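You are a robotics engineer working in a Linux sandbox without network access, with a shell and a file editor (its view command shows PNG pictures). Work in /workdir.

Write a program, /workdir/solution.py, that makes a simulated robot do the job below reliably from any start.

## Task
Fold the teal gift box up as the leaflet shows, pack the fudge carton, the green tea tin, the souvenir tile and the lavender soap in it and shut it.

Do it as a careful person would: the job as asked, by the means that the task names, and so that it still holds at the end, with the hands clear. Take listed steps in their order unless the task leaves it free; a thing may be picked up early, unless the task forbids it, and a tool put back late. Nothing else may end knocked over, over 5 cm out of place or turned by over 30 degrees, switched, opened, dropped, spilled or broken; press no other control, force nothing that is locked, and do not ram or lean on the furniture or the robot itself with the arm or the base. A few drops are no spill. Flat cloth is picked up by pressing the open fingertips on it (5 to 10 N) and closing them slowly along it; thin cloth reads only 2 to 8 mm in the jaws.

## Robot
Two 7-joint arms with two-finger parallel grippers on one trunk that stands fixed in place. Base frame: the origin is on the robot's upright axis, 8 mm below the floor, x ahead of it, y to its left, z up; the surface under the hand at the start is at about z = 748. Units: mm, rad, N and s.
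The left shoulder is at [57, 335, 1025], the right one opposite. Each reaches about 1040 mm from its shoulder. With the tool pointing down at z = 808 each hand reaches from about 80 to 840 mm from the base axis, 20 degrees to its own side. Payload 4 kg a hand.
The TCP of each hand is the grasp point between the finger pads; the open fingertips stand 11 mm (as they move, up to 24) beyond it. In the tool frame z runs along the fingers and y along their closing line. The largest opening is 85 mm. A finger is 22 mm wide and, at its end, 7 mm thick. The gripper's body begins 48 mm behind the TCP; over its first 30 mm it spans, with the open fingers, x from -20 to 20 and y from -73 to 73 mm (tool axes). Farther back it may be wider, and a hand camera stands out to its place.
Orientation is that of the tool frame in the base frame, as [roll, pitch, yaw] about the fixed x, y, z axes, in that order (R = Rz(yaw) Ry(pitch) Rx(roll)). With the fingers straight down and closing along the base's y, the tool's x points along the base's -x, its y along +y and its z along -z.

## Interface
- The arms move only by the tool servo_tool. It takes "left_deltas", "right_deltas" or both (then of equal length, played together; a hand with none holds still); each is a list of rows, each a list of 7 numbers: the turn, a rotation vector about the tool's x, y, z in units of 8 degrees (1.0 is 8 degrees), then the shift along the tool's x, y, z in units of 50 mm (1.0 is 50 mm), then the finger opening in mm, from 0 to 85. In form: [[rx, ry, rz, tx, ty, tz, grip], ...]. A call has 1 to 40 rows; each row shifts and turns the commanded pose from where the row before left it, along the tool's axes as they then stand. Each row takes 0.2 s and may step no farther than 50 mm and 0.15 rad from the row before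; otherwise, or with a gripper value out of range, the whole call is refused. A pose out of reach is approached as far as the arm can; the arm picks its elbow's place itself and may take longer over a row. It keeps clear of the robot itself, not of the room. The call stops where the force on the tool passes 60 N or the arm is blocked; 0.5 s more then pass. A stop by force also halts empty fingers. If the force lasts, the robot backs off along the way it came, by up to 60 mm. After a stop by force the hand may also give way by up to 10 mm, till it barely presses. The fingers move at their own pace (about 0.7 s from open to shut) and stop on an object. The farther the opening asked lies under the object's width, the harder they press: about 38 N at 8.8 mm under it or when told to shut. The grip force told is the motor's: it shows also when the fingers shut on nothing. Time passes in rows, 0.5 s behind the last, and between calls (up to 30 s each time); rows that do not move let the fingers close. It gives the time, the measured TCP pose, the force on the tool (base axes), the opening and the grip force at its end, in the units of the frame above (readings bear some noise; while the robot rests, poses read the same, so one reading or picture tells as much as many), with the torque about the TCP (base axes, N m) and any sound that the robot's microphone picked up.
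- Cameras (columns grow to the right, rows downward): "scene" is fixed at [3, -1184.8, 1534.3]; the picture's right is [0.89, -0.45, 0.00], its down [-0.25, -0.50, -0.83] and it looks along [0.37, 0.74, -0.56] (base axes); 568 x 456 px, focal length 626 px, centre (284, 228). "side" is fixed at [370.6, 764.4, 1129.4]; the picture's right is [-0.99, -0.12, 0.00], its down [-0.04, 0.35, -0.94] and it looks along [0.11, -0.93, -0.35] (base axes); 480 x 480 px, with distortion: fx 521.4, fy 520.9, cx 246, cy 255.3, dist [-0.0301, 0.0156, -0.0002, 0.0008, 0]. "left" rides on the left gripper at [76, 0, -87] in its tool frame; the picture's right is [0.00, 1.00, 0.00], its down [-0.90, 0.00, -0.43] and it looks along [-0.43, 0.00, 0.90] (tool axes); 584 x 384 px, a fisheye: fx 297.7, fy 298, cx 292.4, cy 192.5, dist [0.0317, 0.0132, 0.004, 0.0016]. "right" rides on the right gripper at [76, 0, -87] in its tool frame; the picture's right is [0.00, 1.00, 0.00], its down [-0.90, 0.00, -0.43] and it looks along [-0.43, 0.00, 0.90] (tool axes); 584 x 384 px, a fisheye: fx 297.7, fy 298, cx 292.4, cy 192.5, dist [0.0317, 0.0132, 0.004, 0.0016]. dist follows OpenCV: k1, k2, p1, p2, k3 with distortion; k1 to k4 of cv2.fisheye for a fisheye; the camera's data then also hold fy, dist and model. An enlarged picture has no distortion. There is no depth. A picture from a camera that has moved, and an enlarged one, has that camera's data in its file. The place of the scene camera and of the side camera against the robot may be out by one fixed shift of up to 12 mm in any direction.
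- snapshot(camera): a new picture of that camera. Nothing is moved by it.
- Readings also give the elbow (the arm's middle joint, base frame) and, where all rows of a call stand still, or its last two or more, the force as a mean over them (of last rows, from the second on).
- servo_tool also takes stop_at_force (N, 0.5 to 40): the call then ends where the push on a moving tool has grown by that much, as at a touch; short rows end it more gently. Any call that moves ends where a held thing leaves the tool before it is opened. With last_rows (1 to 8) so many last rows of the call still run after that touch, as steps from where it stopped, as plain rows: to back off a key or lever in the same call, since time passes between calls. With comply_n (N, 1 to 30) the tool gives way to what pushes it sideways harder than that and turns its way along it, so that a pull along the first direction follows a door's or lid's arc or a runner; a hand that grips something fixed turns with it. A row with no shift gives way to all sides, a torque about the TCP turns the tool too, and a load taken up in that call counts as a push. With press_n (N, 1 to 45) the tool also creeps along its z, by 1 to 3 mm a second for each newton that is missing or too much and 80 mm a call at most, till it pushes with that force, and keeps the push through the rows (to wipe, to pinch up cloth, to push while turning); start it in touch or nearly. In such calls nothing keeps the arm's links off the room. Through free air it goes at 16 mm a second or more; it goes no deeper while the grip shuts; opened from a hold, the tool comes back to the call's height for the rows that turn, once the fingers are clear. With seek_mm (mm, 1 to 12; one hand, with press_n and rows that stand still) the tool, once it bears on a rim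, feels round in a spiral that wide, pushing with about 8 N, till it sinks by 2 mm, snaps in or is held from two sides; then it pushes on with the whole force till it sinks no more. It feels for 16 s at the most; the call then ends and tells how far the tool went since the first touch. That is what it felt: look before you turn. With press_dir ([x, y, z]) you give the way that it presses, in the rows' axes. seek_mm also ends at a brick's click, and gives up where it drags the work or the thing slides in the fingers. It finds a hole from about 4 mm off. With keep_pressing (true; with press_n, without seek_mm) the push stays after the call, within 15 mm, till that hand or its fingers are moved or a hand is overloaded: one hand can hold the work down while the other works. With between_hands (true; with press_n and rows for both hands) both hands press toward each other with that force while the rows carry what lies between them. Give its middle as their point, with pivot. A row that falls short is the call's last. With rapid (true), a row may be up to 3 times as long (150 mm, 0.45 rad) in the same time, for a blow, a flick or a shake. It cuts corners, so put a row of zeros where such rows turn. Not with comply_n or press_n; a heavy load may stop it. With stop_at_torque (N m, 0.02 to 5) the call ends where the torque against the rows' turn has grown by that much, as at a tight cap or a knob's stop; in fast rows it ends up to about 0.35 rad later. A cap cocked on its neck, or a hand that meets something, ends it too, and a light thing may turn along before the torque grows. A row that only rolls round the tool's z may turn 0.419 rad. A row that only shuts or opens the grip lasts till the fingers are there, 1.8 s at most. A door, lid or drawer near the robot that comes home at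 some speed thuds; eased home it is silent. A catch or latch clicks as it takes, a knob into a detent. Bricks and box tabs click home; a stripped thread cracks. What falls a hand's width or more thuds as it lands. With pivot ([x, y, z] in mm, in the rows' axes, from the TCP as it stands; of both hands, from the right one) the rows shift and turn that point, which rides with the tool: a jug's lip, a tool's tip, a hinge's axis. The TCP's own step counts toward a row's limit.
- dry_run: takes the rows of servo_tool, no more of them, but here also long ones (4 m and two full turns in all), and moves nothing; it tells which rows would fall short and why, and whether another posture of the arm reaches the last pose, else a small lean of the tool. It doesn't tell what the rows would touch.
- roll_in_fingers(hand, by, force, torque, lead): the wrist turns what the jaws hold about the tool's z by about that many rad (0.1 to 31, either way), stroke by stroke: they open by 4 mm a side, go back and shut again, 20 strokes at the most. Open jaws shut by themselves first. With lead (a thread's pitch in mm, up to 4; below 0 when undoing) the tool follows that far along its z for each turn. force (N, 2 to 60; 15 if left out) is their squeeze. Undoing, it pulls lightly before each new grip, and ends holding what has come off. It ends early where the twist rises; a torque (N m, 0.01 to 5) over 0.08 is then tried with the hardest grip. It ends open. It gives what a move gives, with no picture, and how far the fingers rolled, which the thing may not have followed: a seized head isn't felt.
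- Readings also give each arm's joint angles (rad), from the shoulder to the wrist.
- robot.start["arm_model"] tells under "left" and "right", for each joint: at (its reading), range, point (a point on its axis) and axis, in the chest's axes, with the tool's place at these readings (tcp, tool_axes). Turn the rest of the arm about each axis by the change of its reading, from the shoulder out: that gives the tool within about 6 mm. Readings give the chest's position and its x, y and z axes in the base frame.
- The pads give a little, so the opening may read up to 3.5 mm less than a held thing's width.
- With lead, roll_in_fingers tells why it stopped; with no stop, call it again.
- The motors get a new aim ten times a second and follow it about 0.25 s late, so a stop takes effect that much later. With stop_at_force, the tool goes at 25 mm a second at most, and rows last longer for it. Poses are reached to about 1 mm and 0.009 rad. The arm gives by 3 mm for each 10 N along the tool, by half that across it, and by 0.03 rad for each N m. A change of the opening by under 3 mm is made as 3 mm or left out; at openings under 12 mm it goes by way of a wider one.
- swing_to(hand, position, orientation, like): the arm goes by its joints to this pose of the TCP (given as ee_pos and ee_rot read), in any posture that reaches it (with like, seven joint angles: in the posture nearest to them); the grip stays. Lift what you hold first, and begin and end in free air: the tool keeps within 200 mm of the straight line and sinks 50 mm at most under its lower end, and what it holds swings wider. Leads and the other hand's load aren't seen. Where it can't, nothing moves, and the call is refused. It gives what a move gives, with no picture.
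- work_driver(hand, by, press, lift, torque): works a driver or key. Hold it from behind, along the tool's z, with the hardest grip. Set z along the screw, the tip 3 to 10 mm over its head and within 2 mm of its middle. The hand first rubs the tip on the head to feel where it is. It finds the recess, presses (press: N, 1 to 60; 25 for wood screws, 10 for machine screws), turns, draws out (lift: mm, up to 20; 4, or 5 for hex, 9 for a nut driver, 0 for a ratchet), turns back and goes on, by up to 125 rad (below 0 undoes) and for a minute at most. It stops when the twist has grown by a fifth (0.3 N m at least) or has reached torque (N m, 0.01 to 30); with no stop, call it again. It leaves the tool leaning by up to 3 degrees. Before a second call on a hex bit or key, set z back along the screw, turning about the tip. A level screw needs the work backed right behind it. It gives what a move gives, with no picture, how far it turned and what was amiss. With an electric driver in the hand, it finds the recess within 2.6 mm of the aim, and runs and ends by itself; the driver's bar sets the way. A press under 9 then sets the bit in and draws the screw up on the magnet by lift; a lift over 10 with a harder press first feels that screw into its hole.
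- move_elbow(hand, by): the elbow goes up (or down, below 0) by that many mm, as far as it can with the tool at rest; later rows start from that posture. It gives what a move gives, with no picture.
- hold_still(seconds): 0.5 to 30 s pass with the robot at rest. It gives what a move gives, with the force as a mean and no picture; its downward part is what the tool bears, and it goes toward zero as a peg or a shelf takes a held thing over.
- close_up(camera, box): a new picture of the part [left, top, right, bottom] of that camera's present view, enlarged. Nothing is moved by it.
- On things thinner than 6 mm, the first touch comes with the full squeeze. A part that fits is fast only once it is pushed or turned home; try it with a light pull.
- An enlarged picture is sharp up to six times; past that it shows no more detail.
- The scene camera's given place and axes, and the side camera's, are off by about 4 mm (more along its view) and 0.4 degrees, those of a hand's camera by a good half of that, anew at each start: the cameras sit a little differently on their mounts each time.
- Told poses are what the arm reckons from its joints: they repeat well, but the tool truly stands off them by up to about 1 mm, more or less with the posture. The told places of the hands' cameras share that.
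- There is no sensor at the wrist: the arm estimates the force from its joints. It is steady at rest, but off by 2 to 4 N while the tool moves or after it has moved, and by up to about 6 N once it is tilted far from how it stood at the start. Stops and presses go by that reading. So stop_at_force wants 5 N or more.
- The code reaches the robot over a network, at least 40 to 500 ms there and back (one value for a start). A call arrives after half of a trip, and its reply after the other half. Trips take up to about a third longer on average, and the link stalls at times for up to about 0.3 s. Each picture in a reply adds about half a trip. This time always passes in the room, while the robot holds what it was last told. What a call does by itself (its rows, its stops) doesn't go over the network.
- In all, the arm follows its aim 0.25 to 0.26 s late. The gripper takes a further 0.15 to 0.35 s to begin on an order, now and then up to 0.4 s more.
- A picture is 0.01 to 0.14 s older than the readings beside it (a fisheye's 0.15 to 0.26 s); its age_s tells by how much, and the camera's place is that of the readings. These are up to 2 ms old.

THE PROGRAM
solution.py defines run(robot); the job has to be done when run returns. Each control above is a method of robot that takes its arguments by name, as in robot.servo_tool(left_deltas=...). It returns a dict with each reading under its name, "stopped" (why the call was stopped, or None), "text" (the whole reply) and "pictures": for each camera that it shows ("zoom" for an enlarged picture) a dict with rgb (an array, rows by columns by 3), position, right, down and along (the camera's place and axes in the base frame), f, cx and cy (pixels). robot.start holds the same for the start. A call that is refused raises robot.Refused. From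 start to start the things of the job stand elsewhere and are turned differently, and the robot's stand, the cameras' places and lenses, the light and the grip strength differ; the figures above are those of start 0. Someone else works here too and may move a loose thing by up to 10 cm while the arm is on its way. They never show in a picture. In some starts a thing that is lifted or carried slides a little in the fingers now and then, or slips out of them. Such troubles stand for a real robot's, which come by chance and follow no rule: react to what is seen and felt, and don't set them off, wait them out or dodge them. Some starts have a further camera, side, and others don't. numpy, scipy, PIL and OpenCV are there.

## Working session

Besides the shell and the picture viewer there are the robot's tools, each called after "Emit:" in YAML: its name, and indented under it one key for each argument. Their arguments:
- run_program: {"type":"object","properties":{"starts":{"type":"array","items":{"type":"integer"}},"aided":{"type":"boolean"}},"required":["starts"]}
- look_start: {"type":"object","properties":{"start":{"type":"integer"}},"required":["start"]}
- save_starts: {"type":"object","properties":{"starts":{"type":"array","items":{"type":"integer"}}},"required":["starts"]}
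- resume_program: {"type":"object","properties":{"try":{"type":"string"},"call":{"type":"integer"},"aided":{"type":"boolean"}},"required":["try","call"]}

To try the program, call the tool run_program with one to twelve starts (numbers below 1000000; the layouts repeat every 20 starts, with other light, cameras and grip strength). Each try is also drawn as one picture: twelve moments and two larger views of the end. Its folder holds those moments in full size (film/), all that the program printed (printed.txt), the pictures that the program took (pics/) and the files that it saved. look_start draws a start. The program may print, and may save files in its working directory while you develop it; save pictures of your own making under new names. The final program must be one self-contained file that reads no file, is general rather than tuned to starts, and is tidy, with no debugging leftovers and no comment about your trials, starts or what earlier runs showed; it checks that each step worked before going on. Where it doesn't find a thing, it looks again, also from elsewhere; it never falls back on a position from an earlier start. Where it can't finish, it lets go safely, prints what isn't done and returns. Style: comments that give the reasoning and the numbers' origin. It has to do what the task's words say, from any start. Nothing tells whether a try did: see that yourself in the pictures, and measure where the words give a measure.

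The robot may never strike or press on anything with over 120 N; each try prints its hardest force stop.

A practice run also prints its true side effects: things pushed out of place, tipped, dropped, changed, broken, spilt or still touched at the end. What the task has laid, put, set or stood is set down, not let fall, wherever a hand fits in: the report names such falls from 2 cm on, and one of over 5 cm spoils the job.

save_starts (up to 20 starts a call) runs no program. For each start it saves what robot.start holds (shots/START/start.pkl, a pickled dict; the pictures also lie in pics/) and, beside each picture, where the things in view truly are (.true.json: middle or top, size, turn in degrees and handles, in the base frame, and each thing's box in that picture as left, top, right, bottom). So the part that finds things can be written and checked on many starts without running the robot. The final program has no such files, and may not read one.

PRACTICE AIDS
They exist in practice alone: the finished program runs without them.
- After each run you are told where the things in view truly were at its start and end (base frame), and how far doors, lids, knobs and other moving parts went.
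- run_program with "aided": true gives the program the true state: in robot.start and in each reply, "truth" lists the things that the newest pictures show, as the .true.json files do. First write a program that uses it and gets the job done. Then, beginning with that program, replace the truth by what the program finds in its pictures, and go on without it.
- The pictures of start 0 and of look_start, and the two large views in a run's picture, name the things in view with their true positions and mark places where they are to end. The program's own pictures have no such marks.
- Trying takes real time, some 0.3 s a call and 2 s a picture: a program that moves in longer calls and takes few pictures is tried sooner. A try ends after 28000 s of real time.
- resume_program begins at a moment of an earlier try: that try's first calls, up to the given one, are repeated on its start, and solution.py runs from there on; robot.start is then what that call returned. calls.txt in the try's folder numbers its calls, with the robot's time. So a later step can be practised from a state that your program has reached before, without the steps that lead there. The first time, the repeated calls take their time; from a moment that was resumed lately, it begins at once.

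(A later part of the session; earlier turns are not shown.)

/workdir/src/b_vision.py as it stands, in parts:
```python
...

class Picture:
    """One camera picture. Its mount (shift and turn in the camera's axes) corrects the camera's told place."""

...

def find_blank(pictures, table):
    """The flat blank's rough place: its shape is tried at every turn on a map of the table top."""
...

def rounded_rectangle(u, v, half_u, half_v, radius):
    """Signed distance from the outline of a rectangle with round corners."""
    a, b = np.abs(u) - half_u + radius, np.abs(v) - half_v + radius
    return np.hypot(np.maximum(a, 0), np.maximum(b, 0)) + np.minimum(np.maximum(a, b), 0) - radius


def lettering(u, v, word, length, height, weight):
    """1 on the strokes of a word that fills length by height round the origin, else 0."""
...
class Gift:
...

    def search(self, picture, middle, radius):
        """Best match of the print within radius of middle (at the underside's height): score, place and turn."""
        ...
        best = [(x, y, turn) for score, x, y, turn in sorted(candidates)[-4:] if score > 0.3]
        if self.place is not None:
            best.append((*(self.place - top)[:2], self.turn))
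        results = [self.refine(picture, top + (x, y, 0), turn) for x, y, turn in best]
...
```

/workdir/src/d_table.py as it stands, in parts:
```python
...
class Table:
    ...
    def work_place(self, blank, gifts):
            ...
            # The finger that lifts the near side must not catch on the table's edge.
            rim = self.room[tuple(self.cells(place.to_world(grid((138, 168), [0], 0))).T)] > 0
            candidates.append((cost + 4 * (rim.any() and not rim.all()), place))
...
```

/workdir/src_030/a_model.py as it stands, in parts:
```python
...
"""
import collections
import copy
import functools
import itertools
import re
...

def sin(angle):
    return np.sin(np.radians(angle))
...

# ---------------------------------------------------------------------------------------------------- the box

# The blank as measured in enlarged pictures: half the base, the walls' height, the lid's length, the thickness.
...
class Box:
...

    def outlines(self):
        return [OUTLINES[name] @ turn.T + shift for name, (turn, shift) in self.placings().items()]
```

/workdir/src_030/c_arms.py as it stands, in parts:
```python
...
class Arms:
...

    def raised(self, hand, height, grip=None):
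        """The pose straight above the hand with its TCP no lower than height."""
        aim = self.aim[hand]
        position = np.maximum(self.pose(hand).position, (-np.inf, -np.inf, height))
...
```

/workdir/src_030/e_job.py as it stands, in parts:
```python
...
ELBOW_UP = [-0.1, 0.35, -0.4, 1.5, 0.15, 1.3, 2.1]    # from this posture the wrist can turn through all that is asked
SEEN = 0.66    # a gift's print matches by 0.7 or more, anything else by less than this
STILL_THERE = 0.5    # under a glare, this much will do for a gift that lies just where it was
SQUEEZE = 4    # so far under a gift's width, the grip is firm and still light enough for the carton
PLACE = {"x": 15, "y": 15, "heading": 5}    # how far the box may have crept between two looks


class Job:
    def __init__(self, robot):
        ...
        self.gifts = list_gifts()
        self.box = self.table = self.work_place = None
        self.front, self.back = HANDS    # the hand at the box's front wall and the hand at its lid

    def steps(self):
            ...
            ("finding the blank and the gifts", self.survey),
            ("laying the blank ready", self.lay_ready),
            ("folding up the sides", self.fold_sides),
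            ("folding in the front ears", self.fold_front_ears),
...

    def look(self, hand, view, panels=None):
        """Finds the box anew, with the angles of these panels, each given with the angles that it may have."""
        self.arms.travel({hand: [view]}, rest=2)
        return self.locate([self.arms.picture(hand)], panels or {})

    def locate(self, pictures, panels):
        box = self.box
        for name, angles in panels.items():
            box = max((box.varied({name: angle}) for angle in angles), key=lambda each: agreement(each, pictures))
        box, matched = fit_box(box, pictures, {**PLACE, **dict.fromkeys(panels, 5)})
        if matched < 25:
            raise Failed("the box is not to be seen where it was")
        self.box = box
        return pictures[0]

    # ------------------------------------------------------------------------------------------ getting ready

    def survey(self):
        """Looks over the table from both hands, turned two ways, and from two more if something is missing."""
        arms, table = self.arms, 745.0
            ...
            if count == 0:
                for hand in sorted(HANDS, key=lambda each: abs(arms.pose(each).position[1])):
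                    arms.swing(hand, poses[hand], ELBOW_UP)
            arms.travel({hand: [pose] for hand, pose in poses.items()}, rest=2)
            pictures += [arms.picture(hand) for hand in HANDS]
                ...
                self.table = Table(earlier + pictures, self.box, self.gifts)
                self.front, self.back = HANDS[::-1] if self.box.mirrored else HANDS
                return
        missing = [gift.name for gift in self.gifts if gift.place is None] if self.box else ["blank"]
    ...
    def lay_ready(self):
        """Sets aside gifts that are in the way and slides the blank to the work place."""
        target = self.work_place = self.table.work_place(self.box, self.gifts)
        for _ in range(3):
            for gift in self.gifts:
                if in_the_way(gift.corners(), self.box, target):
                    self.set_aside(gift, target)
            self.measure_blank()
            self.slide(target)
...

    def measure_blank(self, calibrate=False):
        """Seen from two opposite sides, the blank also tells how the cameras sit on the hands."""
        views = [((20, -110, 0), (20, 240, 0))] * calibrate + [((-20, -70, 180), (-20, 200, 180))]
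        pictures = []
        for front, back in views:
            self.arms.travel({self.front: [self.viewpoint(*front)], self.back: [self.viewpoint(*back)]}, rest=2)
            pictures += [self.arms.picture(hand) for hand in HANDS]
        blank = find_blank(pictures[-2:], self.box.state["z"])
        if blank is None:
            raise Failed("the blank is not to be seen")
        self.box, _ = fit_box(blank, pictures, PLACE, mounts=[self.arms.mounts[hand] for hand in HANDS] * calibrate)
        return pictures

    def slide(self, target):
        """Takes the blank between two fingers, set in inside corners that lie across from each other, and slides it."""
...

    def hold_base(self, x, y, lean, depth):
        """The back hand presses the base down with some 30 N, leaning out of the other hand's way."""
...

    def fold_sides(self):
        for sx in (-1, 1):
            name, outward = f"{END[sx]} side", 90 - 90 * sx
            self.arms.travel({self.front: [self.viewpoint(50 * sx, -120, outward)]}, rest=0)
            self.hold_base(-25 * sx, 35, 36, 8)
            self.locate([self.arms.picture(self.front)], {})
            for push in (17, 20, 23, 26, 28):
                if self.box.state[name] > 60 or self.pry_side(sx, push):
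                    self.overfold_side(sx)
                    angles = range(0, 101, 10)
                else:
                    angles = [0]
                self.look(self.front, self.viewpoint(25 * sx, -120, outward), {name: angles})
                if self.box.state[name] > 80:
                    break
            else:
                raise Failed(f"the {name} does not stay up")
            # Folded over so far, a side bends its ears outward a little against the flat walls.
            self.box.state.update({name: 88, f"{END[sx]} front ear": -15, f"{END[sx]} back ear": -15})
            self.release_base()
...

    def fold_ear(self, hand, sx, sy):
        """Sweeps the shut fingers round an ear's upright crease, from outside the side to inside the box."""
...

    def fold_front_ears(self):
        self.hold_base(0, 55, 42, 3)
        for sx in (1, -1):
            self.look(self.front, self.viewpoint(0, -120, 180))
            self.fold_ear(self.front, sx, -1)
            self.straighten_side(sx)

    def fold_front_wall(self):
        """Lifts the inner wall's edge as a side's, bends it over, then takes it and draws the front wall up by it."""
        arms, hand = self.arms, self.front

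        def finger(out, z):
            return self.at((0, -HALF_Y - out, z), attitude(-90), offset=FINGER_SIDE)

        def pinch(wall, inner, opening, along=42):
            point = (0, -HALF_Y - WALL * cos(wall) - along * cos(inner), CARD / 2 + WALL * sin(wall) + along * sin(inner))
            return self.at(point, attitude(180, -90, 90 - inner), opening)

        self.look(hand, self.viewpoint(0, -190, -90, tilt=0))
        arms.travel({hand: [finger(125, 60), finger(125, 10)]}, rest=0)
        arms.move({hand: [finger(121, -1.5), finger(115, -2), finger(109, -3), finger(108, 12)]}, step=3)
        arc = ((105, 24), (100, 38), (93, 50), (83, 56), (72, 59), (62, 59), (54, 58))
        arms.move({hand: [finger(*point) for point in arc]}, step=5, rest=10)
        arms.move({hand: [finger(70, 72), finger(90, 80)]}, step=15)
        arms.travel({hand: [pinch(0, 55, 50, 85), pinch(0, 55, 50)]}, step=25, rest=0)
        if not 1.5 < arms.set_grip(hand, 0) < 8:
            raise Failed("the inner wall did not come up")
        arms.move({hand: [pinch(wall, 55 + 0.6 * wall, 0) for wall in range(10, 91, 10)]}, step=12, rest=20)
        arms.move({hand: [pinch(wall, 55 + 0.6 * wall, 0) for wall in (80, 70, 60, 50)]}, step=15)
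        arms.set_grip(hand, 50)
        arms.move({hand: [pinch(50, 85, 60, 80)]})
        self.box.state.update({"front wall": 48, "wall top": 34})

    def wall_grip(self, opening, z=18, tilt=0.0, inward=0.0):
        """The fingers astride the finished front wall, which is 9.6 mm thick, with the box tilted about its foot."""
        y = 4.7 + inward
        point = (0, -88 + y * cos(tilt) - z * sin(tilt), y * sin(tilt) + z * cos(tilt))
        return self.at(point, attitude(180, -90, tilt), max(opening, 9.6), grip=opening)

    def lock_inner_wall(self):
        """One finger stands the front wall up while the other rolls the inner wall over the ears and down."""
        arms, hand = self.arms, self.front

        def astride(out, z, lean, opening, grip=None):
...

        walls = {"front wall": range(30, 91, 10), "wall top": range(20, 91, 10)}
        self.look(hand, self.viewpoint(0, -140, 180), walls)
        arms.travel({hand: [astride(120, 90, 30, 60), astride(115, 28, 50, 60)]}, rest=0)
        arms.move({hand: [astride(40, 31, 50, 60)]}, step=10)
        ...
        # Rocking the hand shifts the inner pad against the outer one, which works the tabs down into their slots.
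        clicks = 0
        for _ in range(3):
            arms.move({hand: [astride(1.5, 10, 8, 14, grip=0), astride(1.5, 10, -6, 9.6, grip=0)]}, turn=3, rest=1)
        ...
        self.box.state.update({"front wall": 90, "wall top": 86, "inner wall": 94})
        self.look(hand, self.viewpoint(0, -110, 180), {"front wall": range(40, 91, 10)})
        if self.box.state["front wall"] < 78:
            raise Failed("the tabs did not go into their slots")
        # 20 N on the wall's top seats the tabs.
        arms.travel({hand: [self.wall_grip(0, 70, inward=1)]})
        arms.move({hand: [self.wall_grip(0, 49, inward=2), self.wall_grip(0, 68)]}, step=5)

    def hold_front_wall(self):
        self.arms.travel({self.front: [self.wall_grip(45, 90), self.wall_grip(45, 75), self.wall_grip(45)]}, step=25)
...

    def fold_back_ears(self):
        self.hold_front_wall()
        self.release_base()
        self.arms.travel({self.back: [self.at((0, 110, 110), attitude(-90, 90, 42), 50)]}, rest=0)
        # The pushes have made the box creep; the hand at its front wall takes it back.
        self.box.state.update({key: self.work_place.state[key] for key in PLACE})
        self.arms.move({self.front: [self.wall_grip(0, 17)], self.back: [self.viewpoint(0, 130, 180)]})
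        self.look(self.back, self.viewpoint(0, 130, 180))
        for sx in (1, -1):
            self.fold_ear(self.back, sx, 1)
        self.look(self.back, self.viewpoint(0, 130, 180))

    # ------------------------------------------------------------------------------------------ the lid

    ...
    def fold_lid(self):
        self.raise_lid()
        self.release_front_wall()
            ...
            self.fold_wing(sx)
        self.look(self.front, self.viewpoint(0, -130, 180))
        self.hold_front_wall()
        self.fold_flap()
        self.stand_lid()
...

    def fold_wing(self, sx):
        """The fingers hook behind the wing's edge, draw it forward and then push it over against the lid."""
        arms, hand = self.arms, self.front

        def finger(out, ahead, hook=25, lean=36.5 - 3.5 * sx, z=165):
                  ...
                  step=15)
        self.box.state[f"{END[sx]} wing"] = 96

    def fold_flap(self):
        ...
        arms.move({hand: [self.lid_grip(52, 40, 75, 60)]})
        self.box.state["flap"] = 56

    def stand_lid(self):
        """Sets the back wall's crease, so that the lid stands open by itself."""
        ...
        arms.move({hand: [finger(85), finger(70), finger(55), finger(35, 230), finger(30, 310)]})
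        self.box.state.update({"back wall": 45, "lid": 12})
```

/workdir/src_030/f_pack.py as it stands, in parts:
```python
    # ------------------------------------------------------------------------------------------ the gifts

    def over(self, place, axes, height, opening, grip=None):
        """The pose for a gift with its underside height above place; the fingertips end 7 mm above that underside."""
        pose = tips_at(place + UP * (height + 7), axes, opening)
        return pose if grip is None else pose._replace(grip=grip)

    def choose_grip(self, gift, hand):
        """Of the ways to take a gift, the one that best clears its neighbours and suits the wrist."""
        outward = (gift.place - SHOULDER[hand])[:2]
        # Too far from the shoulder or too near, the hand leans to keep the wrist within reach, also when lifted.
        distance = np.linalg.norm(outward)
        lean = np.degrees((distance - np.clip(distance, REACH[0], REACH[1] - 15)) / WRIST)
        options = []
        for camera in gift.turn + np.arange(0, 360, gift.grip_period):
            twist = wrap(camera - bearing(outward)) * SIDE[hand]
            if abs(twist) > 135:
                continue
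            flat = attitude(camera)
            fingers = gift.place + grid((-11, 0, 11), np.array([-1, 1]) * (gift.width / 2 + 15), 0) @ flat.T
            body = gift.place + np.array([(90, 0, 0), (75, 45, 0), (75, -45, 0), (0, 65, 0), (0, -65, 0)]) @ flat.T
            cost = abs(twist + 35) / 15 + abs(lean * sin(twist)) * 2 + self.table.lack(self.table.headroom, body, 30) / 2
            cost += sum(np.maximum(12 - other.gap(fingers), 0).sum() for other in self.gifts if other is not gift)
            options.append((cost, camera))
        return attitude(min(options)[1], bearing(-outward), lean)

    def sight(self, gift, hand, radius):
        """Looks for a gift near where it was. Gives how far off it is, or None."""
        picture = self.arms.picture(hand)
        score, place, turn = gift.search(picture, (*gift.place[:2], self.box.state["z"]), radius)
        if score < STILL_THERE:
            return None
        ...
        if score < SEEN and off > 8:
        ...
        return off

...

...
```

```bash
cd /workdir && PYTHONPATH=dev python3 - <<'E'
from ed import *
sub('import collections\nimport copy\n','import collections\nimport contextlib\nimport copy\n')
sub('''def sin(angle):''','''def repeated(failure, tries=3):
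    """Has a step, which tells whether it has worked, done again till it has."""
    def decorate(step):
        def insist(*arguments):
            if not any(step(*arguments) for _ in range(tries)):
                raise Failed(failure.format(*arguments[1:]))
        return insist
    return decorate


def sin(angle):''')
sub('''    def outlines(self):''','''    def wall_gap(self, points):
        """How far outside the base points of the robot's frame are, seen from above; below 0 inside it."""
        x, y, _ = np.moveaxis(self.to_box(points), -1, 0)
        return rounded_rectangle(x, y, HALF_X, HALF_Y, 0)

    def ground(self, point):
        """The point of the table, or of the base, under a point."""
        return np.array([point[0], point[1], self.state["z"] + CARD * (self.wall_gap(point) < 0)])

    def outlines(self):''')
rr='''def rounded_rectangle(u, v, half_u, half_v, radius):
    """Signed distance from the outline of a rectangle with round corners."""
    a, b = np.abs(u) - half_u + radius, np.abs(v) - half_v + radius
    return np.hypot(np.maximum(a, 0), np.maximum(b, 0)) + np.minimum(np.maximum(a, b), 0) - radius


'''
sub(rr,'')
sub('''# ---------------------------------------------------------------------------------------------------- the box
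''',rr+'''# ---------------------------------------------------------------------------------------------------- the box
''')
sub('''PLACE = {"x": 15, "y": 15, "heading": 5}    # how far the box may have crept between two looks
''','''FRONT_VIEW = (0, -190, -90, 270, 0)
''')
sub('''class Picture:''','''PLACE = {"x": 15, "y": 15, "heading": 5}    # how far the box may have crept between two looks


class Picture:''')
sub('''def find_blank(''','''def likeliest(box, pictures, changes):
    """The box with that one of these changes that suits the pictures best."""
    return max((box.varied(change) for change in changes), key=lambda each: agreement(each, pictures))


def follow_box(box, pictures):
    """The box shifted and turned, in ever smaller steps, onto the teal in the pictures."""
    steps = [np.array(signs) * list(PLACE.values()) for signs in itertools.product((0, -1, 1), repeat=3)]
    for size in (2, 1, 0.5):
        place = None
        while place != [box.state[key] for key in PLACE]:
            place = [box.state[key] for key in PLACE]
            box = likeliest(box, pictures, [dict(zip(PLACE, place + size * step)) for step in steps])
    return box


def ear_angle(box, picture, name):
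    """An ear's fold, told by its brown cut edge with teal on both sides; 0 if that shows nowhere over the box."""
    edge = np.linspace(*PANELS[name][3][1:3], 30)[10:]
    lines = np.array([[(*point, CARD / 2 + aside) for point in edge] for aside in (-6, 0, 6)])

    def contrast(angle):
        turn, shift = box.varied({name: angle}).placings()[name]
        before, on, behind = picture.read(picture.tealness, lines @ turn.T + shift).mean(1)
        return min(before, behind) - on

    angle = max(range(40, 131, 2), key=contrast)
    return angle if contrast(angle) > 0.1 else 0    # a cut edge gives some 0.35, a crease 0.03


def find_blank(''')

# table
sub('''            rim = self.room[tuple(self.cells(place.to_world(grid((138, 168), [0], 0))).T)] > 0''',
    '''            rim = self.inset[tuple(self.cells(place.to_world(grid((138, 168), [0], 0))).T)] > 0''')

method('look','''
    def look(self, hand, view, panels=None):
        """Finds the box anew, from higher up if need be, with these panels, each given with its possible angles."""
        pose = self.viewpoint(*view)
        for rise in (0, 50, 100):
            self.arms.travel({hand: [pose._replace(position=pose.position + UP * rise)]}, rest=2)
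            picture = self.arms.picture(hand)
            box = self.box
            for name, angles in (panels or {}).items():
                box = likeliest(box, [picture], [{name: angle} for angle in angles])
            spreads = {**PLACE, **dict.fromkeys(panels or (), 5)}
            fits = [fit_box(each, [picture], spreads) for each in (box, follow_box(box, [picture]))]
            # That the box has been moved is believed only where it clearly fits better so.
            box, matched = fits[fits[1][1] > 1.2 * fits[0][1] + 5]
            if matched >= 25:
                self.box = box
                return picture
        raise Failed("the box is not to be seen")
''')
method('locate','')
sub('''                for hand in sorted(HANDS, key=lambda each: abs(arms.pose(each).position[1])):
                    arms.swing(hand, poses[hand], ELBOW_UP)''','''                for hand in sorted(HANDS, key=lambda each: abs(arms.pose(each).position[1])):
                    with contextlib.suppress(arms.robot.Refused):
                        arms.swing(hand, poses[hand], ELBOW_UP)''')
sub('''                self.front, self.back = HANDS[::-1] if self.box.mirrored else HANDS
                return''','''                self.work_place = self.table.work_place(self.box, self.gifts)
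                self.front, self.back = HANDS[::-1] if self.box.mirrored else HANDS
                return''')
method('lay_ready','''
    @repeated("the blank does not slide")
    def lay_ready(self):
        """Sets aside gifts that are in the way and slides the blank to the work place."""
        for gift in self.gifts:
            if in_the_way(gift.corners(), self.box, self.work_place):
                self.set_aside(gift)
        self.measure_blank()
        self.slide()
        self.measure_blank(calibrate=True)
        return self.box.distance(self.work_place) < 18
''')
sub('''    def wall_gap(self, points):''','''    def distance(self, other):
        """How far the ends of the blank lie from those of another, at the most."""
        ends = grid([0], (-150, 300), 0)
        return np.linalg.norm((self.to_world(ends) - other.to_world(ends))[..., :2], axis=-1).max()

    def wall_gap(self, points):''')
method('measure_blank','''
    def measure_blank(self, calibrate=False):
        """Seen from two opposite sides, the blank also tells how the cameras sit on the hands."""
        arms = self.arms
        views = [((20, -110, 0), (20, 240, 0))] * calibrate + [((-20, -70, 180), (-20, 200, 180))]
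        pictures = []
        for front, back in views:
            arms.travel({self.front: [self.viewpoint(*front)], self.back: [self.viewpoint(*back)]}, rest=2)
            pictures += [arms.picture(hand) for hand in HANDS]
        blank = find_blank(pictures[-2:], self.box.state["z"]) or follow_box(self.box, pictures)
        self.box, matched = fit_box(blank, pictures, PLACE, mounts=[arms.mounts[hand] for hand in HANDS] * calibrate)
        if matched < 60:
            raise Failed("the blank is not to be seen")
''')
method('slide','''
    def slide(self):
        """Takes the blank between two fingers, set in inside corners across from each other, and slides it."""
        arms, hands, start, end = self.arms, (self.front, self.back), self.box, self.work_place

        def corners(sx, gap, z):
            return np.array([(sx * (100 + gap), -150 - gap, z), (-sx * (93 + gap), 311.5 + gap, z)])

        def trouble(sx):
            wrists = np.array([box.to_world(corners(sx, 0, WRIST)) for box in (start, end)])
            reaches = np.linalg.norm(wrists - [SHOULDER[hand] for hand in hands], axis=-1)
            overhang = self.table.lack(self.table.inset, start.to_world(corners(sx, 5, 0)), 10)
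            return np.abs(reaches - np.mean(REACH)).max() + 20 * overhang

        def fingers(gap, z):
            points = corners(min((-1, 1), key=trouble), gap, z)
            return {hand: [self.at(point, attitude(180))] for hand, point in zip(hands, points)}

        arms.travel(fingers(5, 60), rest=0)
        arms.travel(fingers(5, 14))
        # Aimed 7 mm too deep, the fingertips surely land on the table, and so measure its height.
        arms.move(fingers(5, -7), step=4, rest=2)
        heights = [arms.tips(hand)[2] for hand in hands if arms.give(hand)[2] > 1.5]
        if not heights:
            raise Failed("the table is not at the height that the cameras gave")
        level = -0.7 if len(heights) == 2 else 1    # a finger beside the table must not catch on its edge
        paths = {hand: [] for hand in hands}
        for share, gap in [(0, 5), (0, 3), (0, 1), *((share, -2) for share in np.linspace(0, 1, 6)), (1, -2), (1, 5)]:
            self.box = part_way(start, end, share).varied({"z": np.mean(heights)})
            for hand, poses in fingers(gap, level).items():
                paths[hand] += poses
        arms.move(paths, step=10, rest=1)
        arms.move(fingers(5, 40), step=15)
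''')
method('hold_base','''
    @repeated("the base cannot be held down")
    def hold_base(self, x, y, lean, depth, view):
        """The back hand presses the base down with some 30 N, leaning away from the front hand, which looks on."""
        axes, expected = attitude(-90, 90, lean), self.box
        self.arms.travel({self.front: [self.viewpoint(*view)]}, rest=0)
        self.arms.travel({self.back: [self.at((x, y, z), axes, 40) for z in (40, 18)]}, rest=0)
        self.arms.move({self.back: [self.at((x, y, -depth), axes, 40)]}, step=4)
        self.look(self.front, view)
        if self.box.distance(expected) < 25 and self.arms.give(self.back)[2] > 8:
            return True
        self.release_base()
        if not any(self.box.state[name] for name in PANELS):
            self.lay_ready()
        return False
''')
method('fold_sides','''
    def fold_sides(self):
        for sx in (-1, 1):
            name, outward = f"{END[sx]} side", 90 - 90 * sx
            self.hold_base(-25 * sx, 35, 36, 8, (50 * sx, -120, outward))
            for push in (19, 22, 25, 28, 28):
                angles = [0]
                if self.box.state[name] > 60 or self.pry_side(sx, push):
                    self.overfold_side(sx)
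                    angles = [88, *range(0, 71, 10)]
                self.look(self.front, (25 * sx, -120, outward), {name: angles})
                if self.box.state[name] > 80:
                    break
            else:
                raise Failed(f"the {name} does not stay up")
            # Folded over so far, a side bends its ears outward a little against the flat walls.
            self.box.state.update({name: 88, f"{END[sx]} front ear": -15, f"{END[sx]} back ear": -15})
            self.release_base()
''')
method('fold_ear','''
    @repeated("an ear does not stay folded")
    def fold_ear(self, hand, sx, sy):
        """Sweeps the shut fingers round an ear's upright crease, from outside the side to inside the box."""
        name = f"{END[sx]} {'back' if sy > 0 else 'front'} ear"
        axes = attitude(180, 90, 15 if sy > 0 else 0)    # at the back it leans away from the holding hand

        def finger(angle, z=26):
            along = np.array([-sx * sin(angle), sy * cos(angle), 0])
            across = np.array([sx * cos(angle), sy * sin(angle), 0])
            thickness = np.abs(across) @ (11, 12, 0) + CARD / 2
            return self.at((sx * HALF_X, sy * 83.3, z) + 42 * along + thickness * across, axes)

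        self.arms.travel({hand: [finger(-40, 90), finger(-40)]}, rest=0)
        self.arms.move({hand: [finger(angle) for angle in np.linspace(-40, 150, 14)]}, step=16)
        self.arms.wait(6)
        self.arms.move({hand: [finger(130), finger(105), finger(80), finger(70), finger(70, 80)]}, step=20)
        if sy < 0:
            self.straighten_side(sx)
        picture = self.look(hand, (0, 125 * sy, 180), {name: (85, -15)})
        self.box.state[name] = ear_angle(self.box, picture, name)
        return self.box.state[name] > 70
''')
method('fold_front_ears','''
    def fold_front_ears(self):
        self.hold_base(0, 55, 42, 3, (0, -125, 180))
        for sx in (1, -1):
            self.fold_ear(self.front, sx, -1)
''')
method('fold_front_wall','''
    def fold_front_wall(self):
        """Lifts the inner wall's edge as a side's, bends it over, then takes it and draws the front wall up by it."""
        arms, hand = self.arms, self.front

        def finger(out, z):
            return self.at((0, -HALF_Y - out, z), attitude(-90), offset=FINGER_SIDE)

        def pinch(wall, opening, along=42):
            inner = 55 + 0.6 * wall
            out, z = WALL * cos(wall) + along * cos(inner), WALL * sin(wall) + along * sin(inner)
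            return self.at((0, -HALF_Y - out, CARD / 2 + z), attitude(180, -90, 90 - inner), opening)

        for push in (6, 10, 14):    # beyond the flat edge, which lies 115 mm out
            self.look(hand, FRONT_VIEW)
            arms.travel({hand: [finger(125, 60), finger(125, 10)]}, rest=0)
            lift = ((121, -1.5), (115, -2), (115 - push, -3), (114 - push, 12))
            arms.move({hand: [finger(*point) for point in lift]}, step=3)
            arc = ((111 - push, 24), (103 - push / 2, 38), (93, 50), (83, 56), (72, 59), (62, 59), (54, 58))
            arms.move({hand: [finger(*point) for point in arc]}, step=5, rest=10)
            arms.move({hand: [finger(70, 72), finger(90, 80)]}, step=15)
            arms.travel({hand: [pinch(0, 50, 85), pinch(0, 50)]}, step=25, rest=0)
            arms.set_grip(hand, 0)
            if arms.holds_card(hand):
                break
        else:
            raise Failed("the inner wall does not come up")
        arms.move({hand: [pinch(wall, 0) for wall in range(10, 91, 10)]}, step=12, rest=20)
        arms.move({hand: [pinch(wall, 0) for wall in (80, 70, 60, 50)]}, step=15)
        arms.set_grip(hand, 50)
        arms.move({hand: [pinch(50, 60, 80)]})
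        self.box.state["wall top"] = 34
        self.look(hand, (0, -140, 180, 320), {"front wall": range(0, 91, 10), "wall top": range(20, 91, 10)})
        if self.box.state["front wall"] < 20:
            raise Failed("the front wall does not stay up")
''')
sub('''    def raised(self, hand, height, grip=None):
        """The pose straight above the hand with its TCP no lower than height."""
''','''    def holds_card(self, hand):
        return 1.5 < self.pose(hand).grip < 8    # the card is 3 mm thick, and reads more across a crease

    def raised(self, hand, height, grip=None):
        """The pose straight above the hand with its TCP no lower than height."""
''')
sub('''    def lock_inner_wall(self):''','''    @repeated("the tabs do not go into their slots")
    def lock_inner_wall(self):''')
sub('''        walls = {"front wall": range(30, 91, 10), "wall top": range(20, 91, 10)}
        self.look(hand, self.viewpoint(0, -140, 180), walls)
''','')
sub('''        clicks = 0
        for _ in range(3):''','''        clicks = 0
        for _ in range(7):''')
sub('''        self.look(hand, self.viewpoint(0, -110, 180), {"front wall": range(40, 91, 10)})
        if self.box.state["front wall"] < 78:
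            raise Failed("the tabs did not go into their slots")
''','''        self.look(hand, (0, -110, 180), {"front wall": range(40, 91, 10)})
        if self.box.state["front wall"] < 78:
            return False
''')
sub('''self.wall_grip(0, 68)]}, step=5)
''','''self.wall_grip(0, 68)]}, step=5)
        return True
''')
method('hold_front_wall','''
    @repeated("the front wall cannot be gripped")
    def hold_front_wall(self):
        self.look(self.front, (0, -130, 180, 300))
        self.arms.travel({self.front: [self.wall_grip(45, z) for z in (90, 75, 18)]}, step=25)
        if 7 < self.arms.set_grip(self.front, 0) < 14:
            return True
        self.release_front_wall()
        return False
''')
method('fold_back_ears','''
    def fold_back_ears(self):
        view = (0, 125, 180)
        self.hold_front_wall()
        self.release_base()
        self.arms.travel({self.back: [self.at((0, 110, 110), attitude(-90, 90, 42), 50)]}, rest=0)
        # The pushes have made the box creep; the hand at its front wall takes it back.
        self.box.state.update({key: self.work_place.state[key] for key in PLACE})
        self.arms.move({self.front: [self.wall_grip(0, 17)], self.back: [self.viewpoint(*view)]})
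        self.look(self.back, view)
        for sx in (1, -1):
            self.fold_ear(self.back, sx, 1)
''')
sub('''        self.look(self.front, self.viewpoint(0, -130, 180))
        self.hold_front_wall()
''','''        self.hold_front_wall()
''')
method('raise_lid','''
    @repeated("the lid cannot be lifted")
    def raise_lid(self):
        """Tipping the box forward lifts the lid's end off the table, so that the other hand can take it."""
        arms, hand = self.arms, self.back
        arms.travel({hand: [self.at((0, 300, 150), attitude(180, 90, 40), 70), self.lid_grip(18, 70, 70)]}, rest=0)
        arms.move({self.front: [self.wall_grip(0, tilt=14)]}, turn=3.5)
        arms.move({hand: [self.lid_grip(18, 70, -8)]}, step=20)
        arms.move({self.front: [self.wall_grip(0, 15)]}, turn=3.5)
        arms.move({hand: [self.lid_grip(18, 0)]}, rest=4)
        if arms.holds_card(hand):
            arms.move({hand: [self.lid_grip(slope, 0) for slope in range(26, 91, 8)]}, step=35, turn=8.5)
            self.box.state.update({"back wall": 85, "lid": 8})
        return arms.holds_card(hand)
''')
sub('''    def fold_wing(self, sx):
        """The fingers hook behind the wing's edge, draw it forward and then push it over against the lid."""
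        arms, hand = self.arms, self.front
''','''    @repeated("a wing does not stay folded")
    def fold_wing(self, sx):
        """The fingers hook behind the wing's edge, draw it forward and then push it over against the lid."""
        arms, hand, name = self.arms, self.front, f"{END[sx]} wing"
''')
sub('''        self.box.state[f"{END[sx]} wing"] = 96
''','''        arms.travel({hand: [self.viewpoint(0, -190, -90, 250, -35)]}, rest=2)
        self.box = likeliest(self.box, [arms.picture(hand)], [{name: angle} for angle in (96, 50, 25, 0)])
        return self.box.state[name] > 90
''')
sub('''        if not 1.5 < arms.set_grip(hand, 0) < 8:
            raise Failed("the flap is not between the fingers")''','''        arms.set_grip(hand, 0)
        if not arms.holds_card(hand):
            raise Failed("the flap is not between the fingers")''')
sub('''        self.box.state["flap"] = 56
''','''        self.box.state["flap"] = 60
''')
sub('''    def stand_lid(self):''','''    @repeated("the lid does not stand open with its flap folded")
    def stand_lid(self):''')
sub('''        self.box.state.update({"back wall": 45, "lid": 12})
''','''        self.box.state["lid"] = 0
        self.look(hand, (0, 200, 180, 380), {"back wall": range(10, 71, 4), "flap": (60, 0)})
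        return self.box.state["back wall"] > 30 and self.box.state["flap"] > 30
''')
E
python3 - <<'E'
s=open('/workdir/src/f_pack.py').read()
new='''
    # ------------------------------------------------------------------------------------------ the gifts

    def over(self, place, axes, height, opening, grip=None):
        """The pose for a gift with its underside height above place; the fingertips end 5 mm short of that side."""
        pose = tips_at(place + UP * (height + 5), axes, opening)
        return pose if grip is None else pose._replace(grip=grip)

    def choose_grip(self, gift, hand):
        """Of the ways to take a gift, the one that best clears what is round it and suits the wrist."""
        outward = (gift.place - SHOULDER[hand])[:2]
        # Too far from the shoulder or too near, the hand leans to keep the wrist within reach, also when lifted.
        distance = np.linalg.norm(outward)
        lean = np.degrees((distance - np.clip(distance, REACH[0], REACH[1] - 15)) / WRIST)
        options = []
        for camera in gift.turn + np.arange(0, 360, gift.grip_period):
            twist = wrap(camera - bearing(outward)) * SIDE[hand]
            if abs(twist) > 135:
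                continue
            flat = attitude(camera)
            fingers = gift.place + grid((-11, 0, 11), np.array([-1, 1]) * (gift.width / 2 + 15), 0) @ flat.T
            body = gift.place + np.array([(90, 0, 0), (75, 45, 0), (75, -45, 0), (0, 65, 0), (0, -65, 0)]) @ flat.T
            x, y, _ = self.box.to_box(body).T
            cost = abs(twist + 35) / 15 + abs(lean * sin(twist)) * 2
            cost += self.table.lack(self.table.headroom, body, 30) / 2
            cost += sum(np.maximum(12 - other.gap(fingers), 0).sum() for other in self.gifts if other is not gift)
            if self.box.state["back wall"]:
                cost += np.maximum(20 - np.abs(self.box.wall_gap(fingers)), 0).sum()
                cost += np.maximum(20 - rounded_rectangle(x, y - 175, 90, 90, 0), 0).sum() / 2    # the open lid
            options.append((cost, camera))
        return attitude(min(options)[1], bearing(-outward), lean)

    def take(self, gift):
        """Grips a gift, looking again from close above in case it has been moved. Gives the hand and its axes."""
        arms = self.arms
        hand, other = HANDS if gift.place[1] > 0 else HANDS[::-1]
        if abs(arms.pose(other).position[1]) < 330:
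            self.stand_by(other)
        for _ in range(6):
            axes = self.choose_grip(gift, hand)
            heights = max(130, arms.tips(hand)[2] - gift.place[2] - 30), 130
            arms.travel({hand: [self.over(gift.place, axes, height, 85) for height in heights]}, rest=2)
            if gift.sight(arms.picture(hand), self.box.ground(gift.place), 130) is None:
                self.search_again(gift, hand)
                continue
            axes = self.choose_grip(gift, hand)
            low = 40 if self.box.wall_gap(gift.place) > 80 else 60    # the wide open fingers stay above the walls
            arms.travel({hand: [self.over(gift.place, axes, height, 85) for height in (90, low)]}, rest=2)
            off = gift.sight(arms.picture(hand), self.box.ground(gift.place), 30)
            if off is None or off > 15:
                continue
            axes = self.choose_grip(gift, hand)
            above, down = (self.over(gift.place, axes, height, gift.width, gift.width + 16) for height in (low - 8, 0))
            arms.travel({hand: [above]})
            arms.move({hand: [down]}, step=5, rest=1, stop_at_force=10)
            if arms.pose(hand).position[2] < down.position[2] + 4:
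                arms.set_grip(hand, gift.width - SQUEEZE)
                if self.holds(hand, gift):
                    self.laden = hand
                    return hand, axes
            arms.set_grip(hand, above.grip)
            arms.move({hand: [above]})
        raise Failed(f"the {gift.name} cannot be picked up")

    def holds(self, hand, gift):
        return abs(self.arms.pose(hand).grip - gift.width) < 0.7 * SQUEEZE

    def search_again(self, gift, hand):
        for x, y, camera in ((gift.place[0] - 30, abs(gift.place[1]), 0), (470, 300, -120), (560, 430, -45)):
            point = (np.clip(x, 380, 620), max(y, 200) * SIDE[hand], self.box.state["z"] + 300)
            view = tips_at(point, attitude(camera * SIDE[hand]), 85)
            self.arms.travel({hand: [self.arms.raised(hand, point[2] - 50), view]}, rest=2)
            if self.spot(gift, [self.arms.picture(hand)]):
                return
        raise Failed(f"the {gift.name} is not to be found")

    def stand_by(self, hand):
        """Takes a hand up and out to its own side."""
        height = self.box.state["z"] + 300
        aside = tips_at((430, 380 * SIDE[hand], height), attitude(0), 85)
        self.arms.travel({hand: [self.arms.raised(hand, height - 100), aside]}, rest=0)

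    def carry(self, gift, hand, way):
        """Carries a gift along a way of (place, axes, height) and sets it down at its end. Tells if it got there.

        It is lowered by touch, as it may have sunk in the fingers, and these open only just enough.
        """
        arms = self.arms
        place, axes, _ = way[-1]
        turn = gift.turn + bearing(axes[:, 1]) - bearing(way[0][1][:, 1])
        way = [*way, way[-1], (place, axes, 28), (place, axes, -1)]
        poses = [self.over(*point, gift.width, gift.width - SQUEEZE) for point in way]
        with contextlib.suppress(Dropped):
            arms.move({hand: poses[:1]}, step=16, carrying=True)
            arms.travel({hand: poses[1:-1]}, step=28, carrying=True)
            arms.move({hand: poses[-1:]}, step=4, carrying=True, stop_at_force=9)
        arms.wait(0.5)    # empty fingers need this long to shut by the squeeze
        arrived = self.holds(hand, gift) and np.linalg.norm(arms.pose(hand).position - poses[-1].position) < 26
        gift.place, gift.turn, self.laden = self.box.ground(arms.tips(hand)), turn, None
        arms.set_grip(hand, gift.width + 7)
        arms.move({hand: [arms.raised(hand, self.box.state["z"] + 120)]}, step=25)
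        return arrived

    @repeated("the {0.name} keeps slipping", tries=4)
    def set_aside(self, gift):
        hand, axes = self.take(gift)
        others = [each for each in self.gifts if each is not gift]
        spot = self.box.ground(self.table.spare_place(gift, hand, others, self.box, self.work_place))
        return self.carry(gift, hand, [(gift.place, axes, LOW), (spot, axes, LOW)])

    @repeated("not all the gifts are to be seen in the box")
    def pack(self):
        for gift in self.unpacked():
            self.stow(gift)
        return not self.unpacked()

    def unpacked(self):
        """The gifts that a look into the box does not show there."""
        self.stand_by(self.back)
        picture = self.look(self.front, (0, -60, 180, 330))
        middle = self.box.to_world((0, 0, CARD))
        return [gift for gift in self.gifts if gift.sight(picture, middle, 70) is None]

    @repeated("the {0.name} keeps slipping", tries=4)
    def stow(self, gift):
        """Carries a gift into the box. Only an upright hand fits in, so a gift out of its reach is fetched first."""
        if self.choose_grip(gift, HANDS[int(gift.place[1] <= 0)])[2, 2] > -cos(2):
            self.set_aside(gift)
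        hand, axes = self.take(gift)
        berthed = attitude(self.box.state["heading"] + (180 if hand == self.back else 0))
        way = [(gift.place, axes, LOW)] + [(self.box.to_world(point), berthed, LOW) for point in self.route(gift, hand)]
        way += [(*way[-1][:2], HIGH), (self.box.to_world((*gift.berth, CARD)), berthed, HIGH)]
        arrived = self.carry(gift, hand, way)
        clear = self.box.state["z"] + (300 if hand == self.back else 160)    # of the open lid, or of the walls
        self.arms.travel({hand: [self.arms.raised(hand, clear)]}, rest=0)
        return arrived

    def route(self, gift, hand):
        """Points of the box frame that lead a gift up to a wall: round the open lid, with table under it."""
        def trouble(sx):
            points = self.box.to_world(grid([170 * sx], (95, 200, 330), 0))
            too_far = np.linalg.norm((points[0, 0] - SHOULDER[hand])[:2]) > REACH[1] - 10
            return 1000 * too_far + self.table.lack(self.table.room, points, 40)

        x, y, _ = self.box.to_box(gift.place)
        if y < 95:
            return [(np.clip(x, -160, 160), max(y, -160), 0)] * int(self.box.wall_gap(gift.place) > 70)
        sx = min((np.sign(x), -np.sign(x)), key=trouble)
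        behind = [(x, 400, 0)] * int(y < 400) + [(170 * sx, 400, 0)]
        return behind * int(y > 330 or sx * x < 130) + [(170 * sx, 95, 0)]

    # ------------------------------------------------------------------------------------------ shutting

    def shut(self):
        self.tuck_flap()
        self.press_lid()
        self.stand_by(self.front)

    def front_fingers(self, y, z, lean):
        """The sides of both half open fingertips, side by side along the front wall."""
        return self.at((0, y, z), attitude(-90, -90, lean), 60, FINGER_SIDE)

    def back_fingers(self, y, lean, z=30):
        """The open hand behind the box, its lower fingertip at (y, z) on the back wall and the upper on the lid."""
        return self.at((0, y - 42.5 * cos(lean), z + 42.5 * sin(lean)), attitude(180, 90, lean), 85)

    def lid_is_down(self, least):
        """Whether the lid is folded that far, with neither flap nor wing sticking out."""
        self.box.state.update({"back wall": 89, "flap": 88})
        picture = self.look(self.front, FRONT_VIEW, {"lid": range(90, 39, -5)})
        astray = [{"flap": 20}, {"flap": 45}, {"far wing": 30}, {"near wing": 30}]
        seen = likeliest(self.box, [picture], [{}, *astray])
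        # A panel that sticks out covers a few thousand pixels.
        return self.box.state["lid"] > least and agreement(seen, [picture]) < agreement(self.box, [picture]) + 700

    @repeated("the flap does not go into the box")
    def tuck_flap(self):
        """The back hand folds back wall and lid over between its fingers while the front hand turns the flap in."""
        arms, front, back = self.arms, self.front_fingers, self.back_fingers

        def on_flap(lid, droop):
            crease = np.array([HALF_Y - LID * cos(lid), WALL + CARD / 2 + LID * sin(lid)])
            return front(*(crease - 33 * np.array([cos(droop), sin(droop)])), 25)

        self.look(self.front, FRONT_VIEW)
        # The front hand first stands against the front wall, or the push from behind would slide the box.
        arms.travel({self.front: [front(-105, 100, 10), front(-100, 48, 35), front(-89, 45, 35)],
                     self.back: [back(390, 30, 250), back(360, 60, 80)]}, rest=0)
        arms.travel({self.back: [back(300, 60)]}, rest=0)
        arms.move({self.back: [back(130, 60)]}, step=15)
        arms.move({self.back: [back(100, 57), back(88, 55), back(88, 42)]}, step=5, turn=3.5)
        # With the lid 25 degrees from shut, the flap's edge just clears the front wall; at 14 it is behind it.
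        arms.travel({self.front: [front(-125, 50, 35), front(-125, 125, 25), on_flap(25, 0)]}, rest=0)
        arms.move({self.front: [on_flap(25, droop) for droop in (30, 50, 70, 90)]}, step=6)
        arms.move({self.front: [on_flap(13.7, 90)], self.back: [back(88, 31)]}, step=5)
        arms.move({self.back: [back(88, 24)]}, turn=2.3)
        arms.move({self.front: [front(-100, 66, 25), front(-100, 110, 20)]})
        if self.lid_is_down(78):
            return True
        arms.move({self.back: [back(88, 50), back(130, 60), back(300, 60, 80)]}, step=15)
        self.box.state.update({"back wall": 50, "lid": 40, "flap": 60})
        return False

    @repeated("the lid does not stay shut")
    def press_lid(self):
        """Holds the lid flush till its crease has set; the flap and wings then keep it shut."""
        arms, front, back = self.arms, self.front_fingers, self.back_fingers
        arms.travel({self.front: [front(-55, 110, 10)]})
        arms.move({self.front: [front(-55, 59, 10)]}, step=6)
        arms.move({self.back: [back(130, 24, 80), back(200, 24, 150)]})
        self.stand_by(self.back)
        arms.wait(4)
        arms.move({self.front: [front(-55, 90, 10)]}, step=15)
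        return self.lid_is_down(83)

    def let_go(self):
        """Lowers a gift that is still held till it stands, opens both hands and lifts them clear."""
        arms = self.arms
        for hand in HANDS:
            with contextlib.suppress(Failed, arms.robot.Refused):
                if hand == self.laden:
                    lowered = arms.aim[hand]._replace(position=arms.pose(hand).position - UP * (HIGH + 5))
                    arms.move({hand: [lowered]}, step=5, stop_at_force=9)
                arms.set_grip(hand, min(arms.pose(hand).grip + 12, 85))
                arms.move({hand: [arms.raised(hand, arms.pose(hand).position[2] + 80)]}, step=15)


'''
open('/workdir/src/f_pack.py','w').write(new+s[s.index('def run(robot)'):])
E
PYTHONPATH=dev python3 - <<'E'
from ed import *
sub('''SEEN = 0.66    # a gift's print matches by 0.7 or more, anything else by less than this
STILL_THERE = 0.5    # under a glare, this much will do for a gift that lies just where it was
''','''LOW, HIGH = 32, 72    # gifts may slip, so they are carried just above each other, and only at the end above the walls
''')
sub('''how far the box may have crept between two looks
''','''how far the box may have crept between two looks
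SEEN = 0.66    # a gift's print matches by 0.7 or more, anything else by less than this
STILL_THERE = 0.5    # under a glare, this much will do for a gift that lies just where it was
''')
sub('''    def search(self, picture, middle, radius):''','''    def sight(self, picture, middle, radius):
        """Finds it again within radius of middle. Gives how far off it was (mm and degrees together), or None."""
        score, place, turn = self.search(picture, middle, radius)
        if score < STILL_THERE:
            return None
        off = np.linalg.norm(place - self.place) + abs(wrap(turn - self.turn, self.grip_period))
        if score < SEEN and off > 8:
            return None
        self.place, self.turn = place, turn
        return off

    def search(self, picture, middle, radius):''')
sub('''        if self.place is not None:
            best.append''','''        if self.place is not None and np.abs(self.place - middle).max() < radius:
            best.append''')
sub('''        self.box = self.table = self.work_place = None
''','''        self.box = self.table = self.work_place = None
        self.laden = None    # the hand that holds a gift
''')
E
cat src/*.py | awk 'length>120{print NR": "length": "$0}'
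```

```text
606: 122:         self.reading = self.robot.swing_to(hand=hand, position=pose.position.tolist(), orientation=orientation, like=like)
675: 122: FOLDING_ROOM = np.float32(symmetric([(110, -255), (168, -160), (192, -30), (192, 30), (168, 160), (155, 300), (95, 375)]))
681: 123:     moved = start.varied({"heading": start.state["heading"] + share * wrap(end.state["heading"] - start.state["heading"])})
755: 124:             cost += self.lack(self.headroom, part_way(blank, place, 0.5).to_world(grid([-140], (-140, 70, 280), 0)), 15) / 3
843: 122:             poses = {hand: tips_at((x, y * SIDE[hand], table + 290), attitude(camera * SIDE[hand]), 85) for hand in HANDS}
```

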